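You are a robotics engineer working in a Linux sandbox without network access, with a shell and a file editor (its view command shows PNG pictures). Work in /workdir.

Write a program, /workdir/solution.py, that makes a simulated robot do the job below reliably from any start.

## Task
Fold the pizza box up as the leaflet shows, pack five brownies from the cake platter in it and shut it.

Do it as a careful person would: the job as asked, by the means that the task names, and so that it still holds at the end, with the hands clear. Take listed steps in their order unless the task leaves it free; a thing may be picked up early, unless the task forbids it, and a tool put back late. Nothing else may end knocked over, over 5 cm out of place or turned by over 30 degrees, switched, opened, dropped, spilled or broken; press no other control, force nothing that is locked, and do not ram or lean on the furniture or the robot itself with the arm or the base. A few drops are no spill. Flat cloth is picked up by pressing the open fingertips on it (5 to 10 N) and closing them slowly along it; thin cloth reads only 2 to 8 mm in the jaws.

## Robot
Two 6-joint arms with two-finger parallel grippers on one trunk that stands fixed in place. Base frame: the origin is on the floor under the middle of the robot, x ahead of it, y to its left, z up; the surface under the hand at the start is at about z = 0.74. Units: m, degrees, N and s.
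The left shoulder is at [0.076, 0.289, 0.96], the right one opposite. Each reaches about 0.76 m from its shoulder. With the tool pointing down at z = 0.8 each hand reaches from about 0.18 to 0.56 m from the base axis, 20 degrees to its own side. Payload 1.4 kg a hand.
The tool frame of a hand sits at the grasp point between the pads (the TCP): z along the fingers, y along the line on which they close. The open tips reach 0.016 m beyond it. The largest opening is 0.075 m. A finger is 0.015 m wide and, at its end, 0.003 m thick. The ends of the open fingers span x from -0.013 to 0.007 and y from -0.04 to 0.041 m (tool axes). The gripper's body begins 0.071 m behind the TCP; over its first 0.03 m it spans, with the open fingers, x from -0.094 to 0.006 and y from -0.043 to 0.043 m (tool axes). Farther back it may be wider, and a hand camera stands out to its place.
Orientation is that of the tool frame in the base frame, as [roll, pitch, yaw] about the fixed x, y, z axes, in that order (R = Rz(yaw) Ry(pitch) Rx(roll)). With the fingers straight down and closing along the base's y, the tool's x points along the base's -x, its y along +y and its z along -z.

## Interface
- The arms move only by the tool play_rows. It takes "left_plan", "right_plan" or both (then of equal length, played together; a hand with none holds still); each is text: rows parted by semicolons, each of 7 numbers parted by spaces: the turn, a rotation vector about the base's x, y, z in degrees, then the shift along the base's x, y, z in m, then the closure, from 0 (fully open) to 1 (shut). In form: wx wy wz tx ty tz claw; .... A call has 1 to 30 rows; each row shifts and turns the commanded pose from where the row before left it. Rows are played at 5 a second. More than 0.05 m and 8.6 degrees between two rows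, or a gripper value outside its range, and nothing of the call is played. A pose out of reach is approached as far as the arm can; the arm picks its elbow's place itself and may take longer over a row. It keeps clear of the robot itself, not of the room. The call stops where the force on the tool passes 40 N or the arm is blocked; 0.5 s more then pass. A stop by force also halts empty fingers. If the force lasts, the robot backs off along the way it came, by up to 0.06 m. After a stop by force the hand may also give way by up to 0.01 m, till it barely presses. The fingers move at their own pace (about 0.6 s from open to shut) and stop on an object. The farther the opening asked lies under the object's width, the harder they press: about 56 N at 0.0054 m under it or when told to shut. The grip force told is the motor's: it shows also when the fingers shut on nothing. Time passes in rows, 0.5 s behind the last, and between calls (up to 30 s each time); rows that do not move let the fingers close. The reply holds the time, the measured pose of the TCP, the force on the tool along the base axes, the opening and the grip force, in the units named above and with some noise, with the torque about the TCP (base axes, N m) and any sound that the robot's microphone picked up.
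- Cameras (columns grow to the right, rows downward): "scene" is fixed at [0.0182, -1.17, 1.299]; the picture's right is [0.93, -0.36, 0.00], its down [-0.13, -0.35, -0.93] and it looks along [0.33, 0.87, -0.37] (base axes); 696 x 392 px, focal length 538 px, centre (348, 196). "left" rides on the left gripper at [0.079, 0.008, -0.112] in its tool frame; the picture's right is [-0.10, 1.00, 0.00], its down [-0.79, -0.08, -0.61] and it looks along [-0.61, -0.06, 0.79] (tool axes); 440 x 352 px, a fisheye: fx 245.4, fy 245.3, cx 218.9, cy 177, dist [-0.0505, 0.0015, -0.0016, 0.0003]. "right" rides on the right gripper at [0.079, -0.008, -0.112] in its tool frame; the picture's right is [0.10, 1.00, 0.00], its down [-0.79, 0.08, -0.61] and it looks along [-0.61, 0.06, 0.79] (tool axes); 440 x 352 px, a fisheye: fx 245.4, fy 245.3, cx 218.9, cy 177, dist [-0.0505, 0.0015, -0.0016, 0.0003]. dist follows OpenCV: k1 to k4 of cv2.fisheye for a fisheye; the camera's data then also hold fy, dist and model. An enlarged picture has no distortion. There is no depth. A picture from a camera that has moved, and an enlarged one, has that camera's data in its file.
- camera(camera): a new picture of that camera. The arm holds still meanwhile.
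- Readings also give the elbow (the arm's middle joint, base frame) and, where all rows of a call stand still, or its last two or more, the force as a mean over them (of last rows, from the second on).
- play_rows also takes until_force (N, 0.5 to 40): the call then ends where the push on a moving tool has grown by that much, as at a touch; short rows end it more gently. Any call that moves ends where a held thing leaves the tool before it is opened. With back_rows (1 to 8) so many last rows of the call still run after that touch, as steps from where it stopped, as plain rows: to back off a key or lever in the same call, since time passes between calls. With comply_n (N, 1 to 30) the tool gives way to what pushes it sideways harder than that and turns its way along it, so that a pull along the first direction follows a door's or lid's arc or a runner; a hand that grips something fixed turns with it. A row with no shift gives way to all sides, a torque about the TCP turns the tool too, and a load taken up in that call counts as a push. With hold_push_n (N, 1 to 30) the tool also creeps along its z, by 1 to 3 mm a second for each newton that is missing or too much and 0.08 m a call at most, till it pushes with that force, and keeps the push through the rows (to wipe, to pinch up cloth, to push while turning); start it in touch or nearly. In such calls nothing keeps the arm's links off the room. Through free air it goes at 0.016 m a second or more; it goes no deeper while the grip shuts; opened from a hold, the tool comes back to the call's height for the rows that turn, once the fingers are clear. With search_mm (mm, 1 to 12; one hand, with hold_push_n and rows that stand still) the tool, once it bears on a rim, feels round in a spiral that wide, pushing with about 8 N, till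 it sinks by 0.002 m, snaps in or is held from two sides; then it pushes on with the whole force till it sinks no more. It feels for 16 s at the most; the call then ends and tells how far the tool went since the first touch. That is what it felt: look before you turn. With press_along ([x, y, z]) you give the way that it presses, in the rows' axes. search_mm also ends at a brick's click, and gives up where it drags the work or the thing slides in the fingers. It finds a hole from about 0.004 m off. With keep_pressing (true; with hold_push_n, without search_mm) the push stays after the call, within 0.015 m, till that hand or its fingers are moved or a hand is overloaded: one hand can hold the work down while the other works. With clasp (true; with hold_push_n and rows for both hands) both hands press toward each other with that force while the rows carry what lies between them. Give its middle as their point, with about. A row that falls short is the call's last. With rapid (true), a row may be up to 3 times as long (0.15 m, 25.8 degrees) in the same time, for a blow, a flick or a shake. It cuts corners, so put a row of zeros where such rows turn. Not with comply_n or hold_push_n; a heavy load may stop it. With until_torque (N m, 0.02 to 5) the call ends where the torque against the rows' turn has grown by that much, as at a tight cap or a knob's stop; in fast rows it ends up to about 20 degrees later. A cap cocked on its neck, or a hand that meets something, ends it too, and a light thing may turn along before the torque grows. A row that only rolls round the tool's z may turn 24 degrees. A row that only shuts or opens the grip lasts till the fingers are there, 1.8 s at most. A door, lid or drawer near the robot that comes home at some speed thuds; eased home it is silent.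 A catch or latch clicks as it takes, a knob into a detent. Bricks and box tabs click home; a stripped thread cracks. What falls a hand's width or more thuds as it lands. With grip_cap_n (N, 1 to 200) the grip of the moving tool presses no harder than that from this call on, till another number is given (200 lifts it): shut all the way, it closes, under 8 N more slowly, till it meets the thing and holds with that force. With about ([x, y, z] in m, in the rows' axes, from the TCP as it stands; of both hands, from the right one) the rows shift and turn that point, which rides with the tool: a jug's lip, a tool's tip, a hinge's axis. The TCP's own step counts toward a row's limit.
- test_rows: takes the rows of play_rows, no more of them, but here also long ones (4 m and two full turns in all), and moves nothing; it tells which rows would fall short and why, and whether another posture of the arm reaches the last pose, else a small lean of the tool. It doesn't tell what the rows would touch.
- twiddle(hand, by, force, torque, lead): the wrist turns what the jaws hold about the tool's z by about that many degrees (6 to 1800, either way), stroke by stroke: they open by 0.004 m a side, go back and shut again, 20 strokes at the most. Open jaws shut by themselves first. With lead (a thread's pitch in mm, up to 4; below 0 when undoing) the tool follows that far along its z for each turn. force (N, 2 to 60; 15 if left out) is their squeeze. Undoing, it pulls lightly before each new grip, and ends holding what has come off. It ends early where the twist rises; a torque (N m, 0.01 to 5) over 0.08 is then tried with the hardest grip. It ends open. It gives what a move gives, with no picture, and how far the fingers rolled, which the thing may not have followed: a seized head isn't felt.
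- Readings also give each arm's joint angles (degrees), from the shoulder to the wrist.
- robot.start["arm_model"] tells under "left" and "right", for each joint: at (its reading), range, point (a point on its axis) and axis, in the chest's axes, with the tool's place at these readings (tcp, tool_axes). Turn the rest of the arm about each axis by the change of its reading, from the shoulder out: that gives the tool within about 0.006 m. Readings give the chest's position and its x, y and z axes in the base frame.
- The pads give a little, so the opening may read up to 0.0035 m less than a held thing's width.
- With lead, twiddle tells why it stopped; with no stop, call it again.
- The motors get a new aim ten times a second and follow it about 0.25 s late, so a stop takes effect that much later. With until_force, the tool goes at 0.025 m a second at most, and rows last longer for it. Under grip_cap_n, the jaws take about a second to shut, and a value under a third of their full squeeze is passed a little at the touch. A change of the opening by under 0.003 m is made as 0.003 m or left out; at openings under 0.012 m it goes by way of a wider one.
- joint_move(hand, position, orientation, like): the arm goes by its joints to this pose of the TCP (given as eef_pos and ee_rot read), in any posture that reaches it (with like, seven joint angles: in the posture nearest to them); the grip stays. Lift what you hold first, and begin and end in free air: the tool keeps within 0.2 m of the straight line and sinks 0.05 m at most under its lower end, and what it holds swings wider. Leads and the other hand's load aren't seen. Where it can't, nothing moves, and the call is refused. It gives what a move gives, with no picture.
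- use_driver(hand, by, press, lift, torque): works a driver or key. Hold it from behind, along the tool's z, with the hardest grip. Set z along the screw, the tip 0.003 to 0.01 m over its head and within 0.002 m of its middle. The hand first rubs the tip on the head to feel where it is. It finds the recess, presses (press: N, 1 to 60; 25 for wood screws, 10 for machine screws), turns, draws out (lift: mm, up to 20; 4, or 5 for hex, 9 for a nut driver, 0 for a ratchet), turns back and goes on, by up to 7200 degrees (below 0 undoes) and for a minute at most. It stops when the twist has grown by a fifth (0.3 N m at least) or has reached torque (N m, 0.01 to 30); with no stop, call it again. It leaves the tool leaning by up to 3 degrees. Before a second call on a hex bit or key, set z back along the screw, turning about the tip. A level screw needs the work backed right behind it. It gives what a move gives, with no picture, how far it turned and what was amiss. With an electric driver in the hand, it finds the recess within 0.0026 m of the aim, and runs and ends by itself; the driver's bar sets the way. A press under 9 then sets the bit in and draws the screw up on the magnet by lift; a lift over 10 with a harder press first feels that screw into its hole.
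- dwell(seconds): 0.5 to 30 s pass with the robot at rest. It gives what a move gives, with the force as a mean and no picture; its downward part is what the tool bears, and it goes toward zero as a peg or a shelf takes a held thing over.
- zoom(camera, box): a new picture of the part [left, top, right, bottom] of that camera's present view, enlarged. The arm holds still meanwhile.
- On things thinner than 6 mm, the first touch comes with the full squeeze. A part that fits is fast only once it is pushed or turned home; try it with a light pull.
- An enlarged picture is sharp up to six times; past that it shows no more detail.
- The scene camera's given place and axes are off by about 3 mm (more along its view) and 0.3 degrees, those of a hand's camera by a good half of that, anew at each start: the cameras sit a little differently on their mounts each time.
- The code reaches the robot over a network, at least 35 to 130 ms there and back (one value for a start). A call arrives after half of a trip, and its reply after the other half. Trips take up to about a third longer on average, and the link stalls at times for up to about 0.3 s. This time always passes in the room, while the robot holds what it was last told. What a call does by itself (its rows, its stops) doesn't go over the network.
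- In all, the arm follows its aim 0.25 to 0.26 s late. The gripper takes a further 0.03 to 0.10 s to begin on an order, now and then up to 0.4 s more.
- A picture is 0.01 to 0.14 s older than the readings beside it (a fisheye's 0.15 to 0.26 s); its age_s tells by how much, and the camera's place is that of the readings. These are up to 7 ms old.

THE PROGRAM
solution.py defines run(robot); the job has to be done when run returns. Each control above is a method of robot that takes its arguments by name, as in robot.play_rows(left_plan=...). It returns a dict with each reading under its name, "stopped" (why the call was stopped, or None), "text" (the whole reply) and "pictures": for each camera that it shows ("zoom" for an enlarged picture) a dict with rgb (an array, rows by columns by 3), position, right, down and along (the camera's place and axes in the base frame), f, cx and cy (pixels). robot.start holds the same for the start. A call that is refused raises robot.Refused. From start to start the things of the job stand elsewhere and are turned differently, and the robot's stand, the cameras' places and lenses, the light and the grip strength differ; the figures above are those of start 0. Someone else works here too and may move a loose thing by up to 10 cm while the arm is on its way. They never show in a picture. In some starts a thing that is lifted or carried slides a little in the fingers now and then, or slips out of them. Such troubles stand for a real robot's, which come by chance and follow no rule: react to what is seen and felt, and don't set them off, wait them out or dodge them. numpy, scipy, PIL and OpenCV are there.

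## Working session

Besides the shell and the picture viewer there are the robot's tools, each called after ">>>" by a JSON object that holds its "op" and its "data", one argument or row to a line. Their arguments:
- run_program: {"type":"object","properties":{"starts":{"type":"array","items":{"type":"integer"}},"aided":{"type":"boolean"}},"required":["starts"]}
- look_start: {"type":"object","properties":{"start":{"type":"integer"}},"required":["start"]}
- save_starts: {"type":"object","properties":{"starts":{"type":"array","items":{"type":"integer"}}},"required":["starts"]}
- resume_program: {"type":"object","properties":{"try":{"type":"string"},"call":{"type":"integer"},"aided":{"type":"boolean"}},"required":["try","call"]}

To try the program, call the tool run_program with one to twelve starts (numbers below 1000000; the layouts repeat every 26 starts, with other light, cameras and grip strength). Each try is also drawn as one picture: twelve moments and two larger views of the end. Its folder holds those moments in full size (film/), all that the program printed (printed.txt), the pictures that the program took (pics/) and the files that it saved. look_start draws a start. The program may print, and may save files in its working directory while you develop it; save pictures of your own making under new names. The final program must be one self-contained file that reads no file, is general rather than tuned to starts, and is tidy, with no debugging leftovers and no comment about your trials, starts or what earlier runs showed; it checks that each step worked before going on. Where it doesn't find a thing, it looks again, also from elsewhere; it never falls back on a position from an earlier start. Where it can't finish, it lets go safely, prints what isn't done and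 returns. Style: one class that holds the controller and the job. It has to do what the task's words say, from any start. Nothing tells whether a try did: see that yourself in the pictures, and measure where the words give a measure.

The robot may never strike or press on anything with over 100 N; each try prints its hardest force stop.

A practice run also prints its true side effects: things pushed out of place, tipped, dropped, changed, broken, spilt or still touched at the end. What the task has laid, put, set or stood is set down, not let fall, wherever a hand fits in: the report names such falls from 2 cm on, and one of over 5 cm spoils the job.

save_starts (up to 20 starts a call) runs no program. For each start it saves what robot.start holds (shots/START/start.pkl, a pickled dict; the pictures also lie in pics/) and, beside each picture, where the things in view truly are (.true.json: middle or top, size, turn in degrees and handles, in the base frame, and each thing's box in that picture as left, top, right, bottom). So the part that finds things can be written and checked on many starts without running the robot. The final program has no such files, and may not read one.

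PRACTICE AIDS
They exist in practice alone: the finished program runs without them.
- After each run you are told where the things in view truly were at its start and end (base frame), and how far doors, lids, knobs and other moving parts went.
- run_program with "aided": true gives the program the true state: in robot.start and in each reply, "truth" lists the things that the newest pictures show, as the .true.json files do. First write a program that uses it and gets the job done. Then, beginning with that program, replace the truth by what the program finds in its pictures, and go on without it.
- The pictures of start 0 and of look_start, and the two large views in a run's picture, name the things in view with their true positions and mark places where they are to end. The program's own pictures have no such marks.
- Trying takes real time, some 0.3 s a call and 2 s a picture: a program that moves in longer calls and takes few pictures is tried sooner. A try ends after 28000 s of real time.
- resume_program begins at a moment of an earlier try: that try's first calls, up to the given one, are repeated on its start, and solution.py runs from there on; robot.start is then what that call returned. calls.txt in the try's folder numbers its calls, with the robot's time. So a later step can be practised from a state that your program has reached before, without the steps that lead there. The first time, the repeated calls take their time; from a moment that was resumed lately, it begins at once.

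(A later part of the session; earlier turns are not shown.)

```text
stage1 #14 t24; stage2 #96 t195; stage3 #123 t255; stage4 #163 t330; GIVEUP the box is not to be seen
MARK end #202 t414 nFE=66 nS=72 nBE=86 FW=11 WT=24 IW=47 fFE=65 fS=72 fBE=86;

start 8: the program ran to its end; ended at 738 s after 356 calls; force stops 1, the hardest at 40 N; side effects: none; picture: runs/059_start8/film.png
truly, at the start (base frame, m): pizza box middle [0.287, -0.085, 0.741], turned 171.0 degrees; brownie middle [0.514, -0.017, 0.757], turned -92.0 degrees; pizza box inside top [0.286, -0.087, 0.743], turned 171.0 degrees; brownie middle [0.515, -0.095, 0.757], turned -91.0 degrees; brownie middle [0.516, 0.06, 0.757], turned -87.0 degrees; brownie middle [0.516, -0.172, 0.757], turned -88.0 degrees; brownie middle [0.515, -0.25, 0.757], turned -87.0 degrees; pizza box wall top middle [0.311, 0.069, 0.741], turned to -0.0 degrees (shut 90.0, open 0.0); pizza box front wall middle [0.306, 0.04, 0.741], turned to -0.0 degrees (shut 90.0, open 0.0); pizza box inner wall middle [0.315, 0.097, 0.741], turned to 0.0 degrees (shut 90.0, open 0.0); pizza box right front ear middle [0.186, 0.06, 0.741], turned to -0.0 degrees (shut 90.0, open 0.0); pizza box left front ear middle [0.427, 0.022, 0.741], turned to -0.0 degrees (shut 90.0, open 0.0); pizza box right side middle [0.166, -0.066, 0.741], turned to 0.0 degrees (shut 90.0, open 0.0); pizza box back wall middle [0.267, -0.211, 0.741], turned to -0.0 degrees (shut 90.0, open 0.0); pizza box left side middle [0.407, -0.104, 0.741], turned to 0.0 degrees (shut 90.0, open 0.0); pizza box left back ear middle [0.387, -0.23, 0.741], turned to 0.0 degrees (shut 90.0, open 0.0)
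truly, at the end (base frame, m): pizza box middle [0.336, 0.003, 0.741], turned 173.0 degrees; brownie middle [0.514, -0.017, 0.757], turned -92.0 degrees; pizza box inside top [0.336, 0.001, 0.743], turned 173.0 degrees; brownie middle [0.515, -0.095, 0.757], turned -91.0 degrees; brownie middle [0.516, 0.06, 0.757], turned -87.0 degrees; brownie middle [0.516, -0.172, 0.757], turned -88.0 degrees; brownie middle [0.515, -0.25, 0.757], turned -87.0 degrees; pizza box inner wall middle [0.357, 0.178, 0.763], turned to 40.5 degrees (shut 90.0, open 0.0); pizza box right front ear middle [0.273, 0.123, 0.772], turned to 62.5 degrees (shut 90.0, open 0.0); pizza box wall top middle [0.355, 0.158, 0.745], turned to 1.3 degrees (shut 90.0, open 0.0); pizza box lid flap middle [0.292, -0.361, 0.742], turned to 0.0 degrees (shut 90.0, open 0.0); pizza box front wall middle [0.352, 0.129, 0.743], turned to 3.7 degrees (shut 90.0, open 0.0); pizza box left front ear middle [0.425, 0.103, 0.773], turned to 66.5 degrees (shut 90.0, open 0.0); pizza box lid middle [0.307, -0.245, 0.742], turned to -0.0 degrees (shut 90.0, open 0.0); pizza box right side middle [0.234, 0.015, 0.766], turned to 76.3 degrees (shut 90.0, open 0.0); pizza box left lid wing middle [0.418, -0.262, 0.742], turned to 0.3 degrees (shut 90.0, open 0.0)
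truly, parts that move: pizza box wall top turns from 90 (shut) to 0 (open) degrees: -0 at the start, -0 to 15.1 on the way, 1.3 at the end; pizza box front wall turns from 90 (shut) to 0 (open) degrees: -0 at the start, -0.1 to 17.7 on the way, 3.7 at the end; pizza box inner wall turns from 90 (shut) to 0 (open) degrees: 0 at the start, 0 to 102.7 on the way, 40.5 at the end; pizza box right front ear turns from 90 (shut) to 0 (open) degrees: -0 at the start, -13.2 to 123 on the way, 62.5 at the end; pizza box left front ear turns from 90 (shut) to 0 (open) degrees: -0 at the start, -13.6 to 129.7 on the way, 66.5 at the end; pizza box right side turns from 90 (shut) to 0 (open) degrees: 0 at the start, 0 to 143.8 on the way, 76.3 at the end; pizza box back wall turns from 90 (shut) to 0 (open) degrees: -0 at the start, -1.4 to 1.5 on the way, 0 at the end; pizza box left side turns from 90 (shut) to 0 (open) degrees: 0 at the start, 0 to 144.5 on the way, 76.3 at the end
stage1 #14 t22; stage2 #89 t166; stage3 #108 t209; stage4 #170 t317; GIVEUP the front wall does not lock
MARK end #356 t738 FW=4 IW=40 nFE=62 fFE=66 nS=76 fS=76 fBE=87 nBE=85;

start 10: the program ran to its end; ended at 668 s after 303 calls; force stops 1, the hardest at 40 N; side effects: none; picture: runs/059_start10/film.png
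truly, at the start (base frame, m): pizza box middle [0.449, 0.012, 0.741], turned -172.0 degrees; brownie middle [0.664, 0.083, 0.757], turned -92.0 degrees; pizza box inside top [0.45, 0.01, 0.743], turned -172.0 degrees; brownie middle [0.666, 0.16, 0.757], turned -87.0 degrees; brownie middle [0.666, -0.072, 0.757], turned -88.0 degrees; brownie middle [0.665, -0.15, 0.757], turned -87.0 degrees; brownie middle [0.665, 0.005, 0.757], turned -91.0 degrees; pizza box inner wall middle [0.423, 0.194, 0.741], turned to 0.0 degrees (shut 90.0, open 0.0); pizza box right front ear middle [0.31, 0.12, 0.741], turned to -0.0 degrees (shut 90.0, open 0.0); pizza box wall top middle [0.427, 0.166, 0.741], turned to -0.0 degrees (shut 90.0, open 0.0); pizza box front wall middle [0.431, 0.138, 0.741], turned to -0.0 degrees (shut 90.0, open 0.0); pizza box right back ear middle [0.347, -0.131, 0.741], turned to 0.0 degrees (shut 90.0, open 0.0); pizza box right side middle [0.328, -0.006, 0.741], turned to 0.0 degrees (shut 90.0, open 0.0); pizza box right lid wing middle [0.374, -0.255, 0.741], turned to 0.0 degrees (shut 90.0, open 0.0); pizza box back wall middle [0.467, -0.114, 0.741], turned to -0.0 degrees (shut 90.0, open 0.0); pizza box left front ear middle [0.552, 0.155, 0.741], turned to -0.0 degrees (shut 90.0, open 0.0)
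truly, at the end (base frame, m): pizza box middle [0.385, -0.023, 0.741], turned -179.0 degrees; brownie middle [0.664, 0.083, 0.757], turned -92.0 degrees; pizza box inside top [0.385, -0.025, 0.743], turned -179.0 degrees; brownie middle [0.666, 0.16, 0.757], turned -87.0 degrees; brownie middle [0.666, -0.072, 0.757], turned -88.0 degrees; brownie middle [0.665, -0.15, 0.757], turned -87.0 degrees; brownie middle [0.665, 0.005, 0.757], turned -91.0 degrees; pizza box inner wall middle [0.384, 0.097, 0.808], turned to 71.3 degrees (shut 90.0, open 0.0); pizza box wall top middle [0.384, 0.111, 0.786], turned to 3.9 degrees (shut 90.0, open 0.0); pizza box front wall middle [0.384, 0.094, 0.762], turned to 53.5 degrees (shut 90.0, open 0.0); pizza box right front ear middle [0.309, 0.081, 0.773], turned to 77.9 degrees (shut 90.0, open 0.0); pizza box left front ear middle [0.458, 0.082, 0.773], turned to 78.2 degrees (shut 90.0, open 0.0); pizza box right side middle [0.283, -0.024, 0.766], turned to 76.7 degrees (shut 90.0, open 0.0); pizza box left side middle [0.487, -0.022, 0.767], turned to 77.0 degrees (shut 90.0, open 0.0); pizza box lid flap middle [0.389, -0.39, 0.742], turned to 0.0 degrees (shut 90.0, open 0.0); pizza box right back ear middle [0.312, -0.125, 0.773], turned to 83.9 degrees (shut 90.0, open 0.0)
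truly, parts that move: pizza box inner wall turns from 90 (shut) to 0 (open) degrees: 0 at the start, 0 to 126.9 on the way, 71.3 at the end; pizza box right front ear turns from 90 (shut) to 0 (open) degrees: -0 at the start, -13.3 to 128.5 on the way, 77.9 at the end; pizza box wall top turns from 90 (shut) to 0 (open) degrees: -0 at the start, -10.5 to 29.1 on the way, 3.9 at the end; pizza box front wall turns from 90 (shut) to 0 (open) degrees: -0 at the start, -0.1 to 95.9 on the way, 53.5 at the end; pizza box right back ear turns from 90 (shut) to 0 (open) degrees: 0 at the start, -13.4 to 161.9 on the way, 83.9 at the end; pizza box right side turns from 90 (shut) to 0 (open) degrees: 0 at the start, 0 to 143.6 on the way, 76.7 at the end; pizza box right lid wing turns from 90 (shut) to 0 (open) degrees: 0 at the start, 0 to 0 on the way, 0 at the end; pizza box back wall turns from 90 (shut) to 0 (open) degrees: -0 at the start, -0 to 0.6 on the way, 0 at the end
stage1 #14 t24; stage2 #84 t165; stage3 #115 t229; stage4 #149 t292; GIVEUP the front wall does not lock
MARK end #303 t667 IW=71 nFE=78 WT=4 FW=54 nBE=84 nS=77 fFE=78 fS=77 fBE=85;

start 11: the program ran to its end; ended at 667 s after 307 calls; force stops 4, the hardest at 43 N; side effects: none; picture: runs/059_start11/film.png
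truly, at the start (base frame, m): pizza box middle [0.392, -0.055, 0.741], turned 168.0 degrees; brownie middle [0.615, -0.25, 0.757], turned -87.0 degrees; pizza box inside top [0.392, -0.057, 0.743], turned 168.0 degrees; brownie middle [0.616, 0.06, 0.757], turned -87.0 degrees; brownie middle [0.614, -0.017, 0.757], turned -92.0 degrees; brownie middle [0.615, -0.095, 0.757], turned -91.0 degrees; brownie middle [0.616, -0.172, 0.757], turned -88.0 degrees; pizza box right front ear middle [0.3, 0.095, 0.741], turned to -0.0 degrees (shut 90.0, open 0.0); pizza box back wall middle [0.365, -0.18, 0.741], turned to -0.0 degrees (shut 90.0, open 0.0); pizza box lid middle [0.339, -0.299, 0.741], turned to -0.0 degrees (shut 90.0, open 0.0); pizza box right side middle [0.273, -0.029, 0.741], turned to 0.0 degrees (shut 90.0, open 0.0); pizza box right back ear middle [0.246, -0.153, 0.741], turned to 0.0 degrees (shut 90.0, open 0.0); pizza box right lid wing middle [0.229, -0.278, 0.741], turned to 0.0 degrees (shut 90.0, open 0.0); pizza box front wall middle [0.419, 0.069, 0.741], turned to -0.0 degrees (shut 90.0, open 0.0); pizza box left lid wing middle [0.448, -0.326, 0.741], turned to 0.0 degrees (shut 90.0, open 0.0); pizza box left back ear middle [0.484, -0.205, 0.741], turned to 0.0 degrees (shut 90.0, open 0.0)
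truly, at the end (base frame, m): pizza box middle [0.367, -0.038, 0.741], turned -176.0 degrees; brownie middle [0.615, -0.25, 0.757], turned -87.0 degrees; pizza box inside top [0.367, -0.039, 0.743], turned -176.0 degrees; brownie middle [0.616, 0.06, 0.757], turned -87.0 degrees; brownie middle [0.614, -0.017, 0.757], turned -92.0 degrees; pizza box inner wall middle [0.357, 0.081, 0.81], turned to 66.7 degrees (shut 90.0, open 0.0); pizza box wall top middle [0.356, 0.094, 0.787], turned to 4.2 degrees (shut 90.0, open 0.0); pizza box front wall middle [0.358, 0.078, 0.763], turned to 55.4 degrees (shut 90.0, open 0.0); pizza box left front ear middle [0.432, 0.071, 0.772], turned to 79.6 degrees (shut 90.0, open 0.0); pizza box right front ear middle [0.282, 0.061, 0.774], turned to 76.2 degrees (shut 90.0, open 0.0); pizza box left side middle [0.468, -0.03, 0.767], turned to 78.2 degrees (shut 90.0, open 0.0); pizza box right side middle [0.263, -0.046, 0.766], turned to 72.7 degrees (shut 90.0, open 0.0); pizza box lid flap middle [0.395, -0.403, 0.742], turned to 0.0 degrees (shut 90.0, open 0.0); pizza box left back ear middle [0.448, -0.131, 0.772], turned to 86.8 degrees (shut 90.0, open 0.0); pizza box right lid wing middle [0.274, -0.298, 0.742], turned to 0.6 degrees (shut 90.0, open 0.0); pizza box right back ear middle [0.298, -0.143, 0.774], turned to 86.3 degrees (shut 90.0, open 0.0)
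truly, parts that move: pizza box right front ear turns from 90 (shut) to 0 (open) degrees: -0 at the start, -1.8 to 124 on the way, 76.2 at the end; pizza box back wall turns from 90 (shut) to 0 (open) degrees: -0 at the start, -0.7 to 2 on the way, 0 at the end; pizza box lid turns from 90 (shut) to 0 (open) degrees: -0 at the start, -0.1 to -0 on the way, -0 at the end; pizza box right side turns from 90 (shut) to 0 (open) degrees: 0 at the start, 0 to 132.1 on the way, 72.7 at the end; pizza box right back ear turns from 90 (shut) to 0 (open) degrees: 0 at the start, -2.6 to 166.2 on the way, 86.3 at the end; pizza box right lid wing turns from 90 (shut) to 0 (open) degrees: 0 at the start, 0 to 0.6 on the way, 0.6 at the end; pizza box front wall turns from 90 (shut) to 0 (open) degrees: -0 at the start, -0.1 to 97.7 on the way, 55.4 at the end; pizza box left lid wing turns from 90 (shut) to 0 (open) degrees: 0 at the start, 0 to 1.3 on the way, 1.3 at the end
stage1 #14 t23; stage2 #79 t154; stage3 #107 t216; stage4 #148 t292; GIVEUP the front wall does not lock
MARK end #307 t667 nFE=76 nS=73 nBE=86 FW=55 fBE=87 WT=4 IW=67 fFE=80 fS=78;

start 12: the program ran to its end; ended at 28 s after 18 calls; force stops 0; side effects: none; picture: runs/059_start12/film.png
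truly, at the start (base frame, m): pizza box middle [0.377, 0.054, 0.741], turned -174.0 degrees; brownie middle [0.566, 0.21, 0.757], turned -87.0 degrees; pizza box inside top [0.377, 0.052, 0.743], turned -174.0 degrees; brownie middle [0.564, 0.133, 0.757], turned -92.0 degrees; brownie middle [0.566, -0.022, 0.757], turned -88.0 degrees; brownie middle [0.565, -0.1, 0.757], turned -87.0 degrees; brownie middle [0.565, 0.055, 0.757], turned -91.0 degrees; pizza box right back ear middle [0.268, -0.084, 0.741], turned to 0.0 degrees (shut 90.0, open 0.0); pizza box right lid wing middle [0.29, -0.209, 0.741], turned to 0.0 degrees (shut 90.0, open 0.0); pizza box back wall middle [0.389, -0.073, 0.741], turned to -0.0 degrees (shut 90.0, open 0.0); pizza box right side middle [0.255, 0.042, 0.741], turned to 0.0 degrees (shut 90.0, open 0.0); pizza box lid middle [0.401, -0.194, 0.741], turned to 0.0 degrees (shut 90.0, open 0.0); pizza box left back ear middle [0.511, -0.06, 0.741], turned to 0.0 degrees (shut 90.0, open 0.0); pizza box left lid wing middle [0.513, -0.186, 0.741], turned to 0.0 degrees (shut 90.0, open 0.0); pizza box lid flap middle [0.413, -0.311, 0.741], turned to 0.0 degrees (shut 90.0, open 0.0); pizza box right front ear middle [0.243, 0.169, 0.741], turned to -0.0 degrees (shut 90.0, open 0.0)
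truly, at the end (base frame, m): pizza box middle [0.377, 0.054, 0.741], turned -174.0 degrees; brownie middle [0.566, 0.21, 0.757], turned -87.0 degrees; pizza box inside top [0.377, 0.052, 0.743], turned -174.0 degrees; brownie middle [0.564, 0.133, 0.757], turned -92.0 degrees; brownie middle [0.566, -0.022, 0.757], turned -88.0 degrees; brownie middle [0.565, -0.1, 0.757], turned -87.0 degrees; brownie middle [0.565, 0.055, 0.757], turned -91.0 degrees; pizza box lid middle [0.401, -0.194, 0.741], turned to 0.0 degrees (shut 90.0, open 0.0); pizza box lid flap middle [0.413, -0.311, 0.741], turned to 0.0 degrees (shut 90.0, open 0.0); pizza box right lid wing middle [0.29, -0.209, 0.741], turned to 0.0 degrees (shut 90.0, open 0.0); pizza box left lid wing middle [0.513, -0.186, 0.741], turned to 0.0 degrees (shut 90.0, open 0.0); pizza box back wall middle [0.389, -0.073, 0.741], turned to -0.0 degrees (shut 90.0, open 0.0); pizza box right back ear middle [0.268, -0.084, 0.741], turned to 0.0 degrees (shut 90.0, open 0.0); pizza box left back ear middle [0.511, -0.06, 0.741], turned to 0.0 degrees (shut 90.0, open 0.0); pizza box inner wall middle [0.358, 0.238, 0.741], turned to 0.0 degrees (shut 90.0, open 0.0); folded teal t-shirt middle [0.665, -0.279, 0.771], turned -89.0 degrees
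truly, parts that move: pizza box right back ear turns from 90 (shut) to 0 (open) degrees: 0 at the start, 0 to 0 on the way, 0 at the end; pizza box right lid wing turns from 90 (shut) to 0 (open) degrees: 0 at the start, 0 to 0 on the way, 0 at the end; pizza box back wall turns from 90 (shut) to 0 (open) degrees: -0 at the start, -0 to -0 on the way, -0 at the end; pizza box right side turns from 90 (shut) to 0 (open) degrees: 0 at the start, 0 to 0 on the way, 0 at the end; pizza box lid turns from 90 (shut) to 0 (open) degrees: 0 at the start, 0 to 0 on the way, 0 at the end; pizza box left back ear turns from 90 (shut) to 0 (open) degrees: 0 at the start, 0 to 0 on the way, 0 at the end; pizza box left lid wing turns from 90 (shut) to 0 (open) degrees: 0 at the start, 0 to 0 on the way, 0 at the end; pizza box lid flap turns from 90 (shut) to 0 (open) degrees: 0 at the start, 0 to 0 on the way, 0 at the end
GIVEUP the box is not to be seen
MARK end #18 t28 ;

start 16: the program ran to its end; ended at 732 s after 348 calls; force stops 0; side effects: none; picture: runs/059_start16/film.png
truly, at the start (base frame, m): pizza box middle [0.37, 0.018, 0.741], turned -167.0 degrees; brownie middle [0.614, 0.083, 0.757], turned -92.0 degrees; pizza box inside top [0.37, 0.017, 0.743], turned -167.0 degrees; brownie middle [0.615, -0.15, 0.757], turned -87.0 degrees; brownie middle [0.616, 0.16, 0.757], turned -87.0 degrees; brownie middle [0.616, -0.072, 0.757], turned -88.0 degrees; brownie middle [0.615, 0.005, 0.757], turned -91.0 degrees; pizza box right back ear middle [0.279, -0.132, 0.741], turned to 0.0 degrees (shut 90.0, open 0.0); pizza box back wall middle [0.398, -0.106, 0.741], turned to -0.0 degrees (shut 90.0, open 0.0); pizza box right side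 middle [0.251, -0.009, 0.741], turned to -0.0 degrees (shut 90.0, open 0.0); pizza box right lid wing middle [0.316, -0.253, 0.741], turned to 0.0 degrees (shut 90.0, open 0.0); pizza box wall top middle [0.336, 0.171, 0.741], turned to -0.0 degrees (shut 90.0, open 0.0); pizza box lid middle [0.425, -0.225, 0.741], turned to 0.0 degrees (shut 90.0, open 0.0); pizza box inner wall middle [0.329, 0.198, 0.741], turned to 0.0 degrees (shut 90.0, open 0.0); pizza box front wall middle [0.342, 0.142, 0.741], turned to -0.0 degrees (shut 90.0, open 0.0); pizza box right front ear middle [0.223, 0.116, 0.741], turned to -0.0 degrees (shut 90.0, open 0.0)
truly, at the end (base frame, m): pizza box middle [0.379, -0.021, 0.742], turned 178.0 degrees; brownie middle [0.614, 0.083, 0.757], turned -92.0 degrees; pizza box inside top [0.379, -0.023, 0.743], turned 178.0 degrees; brownie middle [0.615, -0.15, 0.757], turned -87.0 degrees; brownie middle [0.616, 0.16, 0.757], turned -87.0 degrees; brownie middle [0.616, -0.072, 0.757], turned -88.0 degrees; brownie middle [0.615, 0.005, 0.757], turned -91.0 degrees; pizza box inner wall middle [0.384, 0.149, 0.772], turned to 40.9 degrees (shut 90.0, open 0.0); pizza box right front ear middle [0.306, 0.091, 0.772], turned to 66.7 degrees (shut 90.0, open 0.0); pizza box lid flap middle [0.369, -0.387, 0.742], turned to 0.0 degrees (shut 90.0, open 0.0); pizza box wall top middle [0.384, 0.135, 0.748], turned to 17.3 degrees (shut 90.0, open 0.0); pizza box front wall middle [0.383, 0.106, 0.744], turned to 5.9 degrees (shut 90.0, open 0.0); pizza box left front ear middle [0.458, 0.086, 0.773], turned to 68.8 degrees (shut 90.0, open 0.0); pizza box right lid wing middle [0.26, -0.27, 0.742], turned to 0.9 degrees (shut 90.0, open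 0.0); pizza box lid middle [0.373, -0.27, 0.742], turned to -0.0 degrees (shut 90.0, open 0.0); pizza box right side middle [0.277, -0.018, 0.766], turned to 76.8 degrees (shut 90.0, open 0.0)
truly, parts that move: pizza box right back ear turns from 90 (shut) to 0 (open) degrees: 0 at the start, -14.7 to 165.2 on the way, 85.4 at the end; pizza box back wall turns from 90 (shut) to 0 (open) degrees: -0 at the start, -0.5 to 0.5 on the way, 0 at the end; pizza box right side turns from 90 (shut) to 0 (open) degrees: -0 at the start, -0 to 144.3 on the way, 76.8 at the end; pizza box right lid wing turns from 90 (shut) to 0 (open) degrees: 0 at the start, 0 to 1 on the way, 0.9 at the end; pizza box wall top turns from 90 (shut) to 0 (open) degrees: -0 at the start, -0 to 48.6 on the way, 17.3 at the end; pizza box lid turns from 90 (shut) to 0 (open) degrees: 0 at the start, -0.1 to 0.2 on the way, -0 at the end; pizza box inner wall turns from 90 (shut) to 0 (open) degrees: 0 at the start, 0 to 93.5 on the way, 40.9 at the end; pizza box front wall turns from 90 (shut) to 0 (open) degrees: -0 at the start, -0.1 to 35.9 on the way, 5.9 at the end
stage1 #14 t23; stage2 #99 t175; stage3 #127 t234; stage4 #160 t294; GIVEUP the front wall does not lock
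MARK end #348 t732 nBE=85 nS=77 WT=17 IW=41 FW=6 nFE=67 fFE=69 fS=76 fBE=88;

start 17: the program ran to its end; ended at 482 s after 234 calls; force stops 0; side effects: none; picture: runs/059_start17/film.png
truly, at the start (base frame, m): pizza box middle [0.391, -0.064, 0.741], turned -167.0 degrees; brownie middle [0.615, -0.2, 0.757], turned -87.0 degrees; pizza box inside top [0.392, -0.065, 0.743], turned -167.0 degrees; brownie middle [0.616, 0.11, 0.757], turned -87.0 degrees; brownie middle [0.614, 0.033, 0.757], turned -92.0 degrees; brownie middle [0.615, -0.045, 0.757], turned -91.0 degrees; brownie middle [0.616, -0.122, 0.757], turned -88.0 degrees; pizza box right back ear middle [0.301, -0.215, 0.741], turned to 0.0 degrees (shut 90.0, open 0.0); pizza box back wall middle [0.42, -0.188, 0.741], turned to -0.0 degrees (shut 90.0, open 0.0); pizza box right lid wing middle [0.339, -0.335, 0.741], turned to 0.0 degrees (shut 90.0, open 0.0); pizza box inner wall middle [0.35, 0.116, 0.741], turned to 0.0 degrees (shut 90.0, open 0.0); pizza box right side middle [0.272, -0.091, 0.741], turned to 0.0 degrees (shut 90.0, open 0.0); pizza box wall top middle [0.356, 0.088, 0.741], turned to -0.0 degrees (shut 90.0, open 0.0); pizza box front wall middle [0.363, 0.06, 0.741], turned to -0.0 degrees (shut 90.0, open 0.0); pizza box lid middle [0.447, -0.307, 0.741], turned to 0.0 degrees (shut 90.0, open 0.0); pizza box right front ear middle [0.244, 0.033, 0.741], turned to -0.0 degrees (shut 90.0, open 0.0)
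truly, at the end (base frame, m): pizza box middle [0.363, -0.008, 0.741], turned -178.0 degrees; brownie middle [0.615, -0.2, 0.757], turned -87.0 degrees; pizza box inside top [0.363, -0.009, 0.743], turned -178.0 degrees; brownie middle [0.616, 0.11, 0.757], turned -87.0 degrees; brownie middle [0.614, 0.033, 0.757], turned -92.0 degrees; brownie middle [0.615, -0.045, 0.757], turned -91.0 degrees; brownie middle [0.616, -0.122, 0.757], turned -88.0 degrees; pizza box inner wall middle [0.358, 0.156, 0.777], turned to 51.8 degrees (shut 90.0, open 0.0); pizza box wall top middle [0.359, 0.147, 0.751], turned to 14.9 degrees (shut 90.0, open 0.0); pizza box left front ear middle [0.437, 0.104, 0.773], turned to 67.3 degrees (shut 90.0, open 0.0); pizza box front wall middle [0.359, 0.119, 0.746], turned to 9.2 degrees (shut 90.0, open 0.0); pizza box right front ear middle [0.281, 0.101, 0.773], turned to 62.8 degrees (shut 90.0, open 0.0); pizza box lid flap middle [0.374, -0.374, 0.742], turned to 0.0 degrees (shut 90.0, open 0.0); pizza box left side middle [0.466, -0.005, 0.766], turned to 74.9 degrees (shut 90.0, open 0.0); pizza box right lid wing middle [0.258, -0.264, 0.742], turned to 0.2 degrees (shut 90.0, open 0.0); pizza box right side middle [0.259, -0.011, 0.766], turned to 73.1 degrees (shut 90.0, open 0.0)
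truly, parts that move: pizza box right back ear turns from 90 (shut) to 0 (open) degrees: 0 at the start, -16.6 to 168.2 on the way, 87.1 at the end; pizza box back wall turns from 90 (shut) to 0 (open) degrees: -0 at the start, -0.6 to 0.1 on the way, 0 at the end; pizza box right lid wing turns from 90 (shut) to 0 (open) degrees: 0 at the start, 0 to 0.2 on the way, 0.2 at the end; pizza box inner wall turns from 90 (shut) to 0 (open) degrees: 0 at the start, -0.1 to 95 on the way, 51.8 at the end; pizza box right side turns from 90 (shut) to 0 (open) degrees: 0 at the start, 0 to 144.9 on the way, 73.1 at the end; pizza box wall top turns from 90 (shut) to 0 (open) degrees: -0 at the start, -0 to 35.5 on the way, 14.9 at the end; pizza box front wall turns from 90 (shut) to 0 (open) degrees: -0 at the start, -0.1 to 33.7 on the way, 9.2 at the end; pizza box lid turns from 90 (shut) to 0 (open) degrees: 0 at the start, -0.1 to 0 on the way, -0 at the end
stage1 #16 t24; stage2 #76 t145; stage3 #105 t206; stage4 #145 t278; GIVEUP the box is not to be seen
MARK end #234 t482 nBE=87 IW=52 nS=73 WT=15 FW=9 nFE=63 fFE=67 fS=75 fBE=87;

start 18: the program ran to its end; ended at 196 s after 96 calls; force stops 0; side effects: none; picture: runs/059_start18/film.png
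truly, at the start (base frame, m): pizza box middle [0.406, 0.026, 0.741], turned 170.0 degrees; brownie middle [0.61, -0.141, 0.757], turned -87.0 degrees; pizza box inside top [0.406, 0.024, 0.743], turned 170.0 degrees; brownie middle [0.61, 0.014, 0.757], turned -91.0 degrees; brownie middle [0.611, 0.169, 0.757], turned -87.0 degrees; brownie middle [0.609, 0.092, 0.757], turned -92.0 degrees; brownie middle [0.611, -0.063, 0.757], turned -88.0 degrees; pizza box right front ear middle [0.307, 0.172, 0.741], turned to -0.0 degrees (shut 90.0, open 0.0); pizza box lid middle [0.364, -0.22, 0.741], turned to 0.0 degrees (shut 90.0, open 0.0); pizza box back wall middle [0.385, -0.1, 0.741], turned to -0.0 degrees (shut 90.0, open 0.0); pizza box right side middle [0.286, 0.046, 0.741], turned to 0.0 degrees (shut 90.0, open 0.0); pizza box front wall middle [0.428, 0.151, 0.741], turned to -0.0 degrees (shut 90.0, open 0.0); pizza box right lid wing middle [0.253, -0.205, 0.741], turned to 0.0 degrees (shut 90.0, open 0.0); pizza box right back ear middle [0.265, -0.079, 0.741], turned to 0.0 degrees (shut 90.0, open 0.0); pizza box wall top middle [0.433, 0.18, 0.741], turned to -0.0 degrees (shut 90.0, open 0.0); pizza box left lid wing middle [0.474, -0.242, 0.741], turned to 0.0 degrees (shut 90.0, open 0.0)
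truly, at the end (base frame, m): pizza box middle [0.399, 0.026, 0.742], turned 171.0 degrees; brownie middle [0.61, -0.141, 0.757], turned -87.0 degrees; pizza box inside top [0.399, 0.024, 0.743], turned 171.0 degrees; brownie middle [0.61, 0.014, 0.757], turned -91.0 degrees; brownie middle [0.611, 0.169, 0.757], turned -87.0 degrees; brownie middle [0.609, 0.092, 0.757], turned -92.0 degrees; brownie middle [0.611, -0.063, 0.757], turned -88.0 degrees; pizza box right side middle [0.278, 0.045, 0.742], turned to 0.1 degrees (shut 90.0, open 0.0); pizza box right front ear middle [0.298, 0.17, 0.742], turned to 0.0 degrees (shut 90.0, open 0.0); pizza box front wall middle [0.419, 0.151, 0.742], turned to 0.0 degrees (shut 90.0, open 0.0); pizza box right back ear middle [0.259, -0.081, 0.742], turned to 0.0 degrees (shut 90.0, open 0.0); pizza box wall top middle [0.423, 0.18, 0.742], turned to -0.0 degrees (shut 90.0, open 0.0); pizza box inner wall middle [0.428, 0.208, 0.742], turned to -0.0 degrees (shut 90.0, open 0.0); pizza box back wall middle [0.38, -0.1, 0.742], turned to 0.0 degrees (shut 90.0, open 0.0); pizza box left side middle [0.52, 0.007, 0.742], turned to 0.0 degrees (shut 90.0, open 0.0); pizza box lid flap middle [0.343, -0.337, 0.742], turned to 0.0 degrees (shut 90.0, open 0.0)
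truly, parts that move: pizza box right front ear turns from 90 (shut) to 0 (open) degrees: -0 at the start, -0 to -0 on the way, 0 at the end; pizza box lid turns from 90 (shut) to 0 (open) degrees: 0 at the start, 0 to 0 on the way, 0 at the end; pizza box back wall turns from 90 (shut) to 0 (open) degrees: -0 at the start, -0 to -0 on the way, 0 at the end; pizza box right side turns from 90 (shut) to 0 (open) degrees: 0 at the start, 0 to 0.3 on the way, 0.1 at the end; pizza box front wall turns from 90 (shut) to 0 (open) degrees: -0 at the start, -0 to -0 on the way, 0 at the end; pizza box right lid wing turns from 90 (shut) to 0 (open) degrees: 0 at the start, 0 to 0 on the way, 0 at the end; pizza box right back ear turns from 90 (shut) to 0 (open) degrees: 0 at the start, 0 to 0 on the way, 0 at the end; pizza box wall top turns from 90 (shut) to 0 (open) degrees: -0 at the start, -0 to -0 on the way, -0 at the end
stage1 #14 t22; GIVEUP the near side does not stay up
MARK end #96 t196 ;
```

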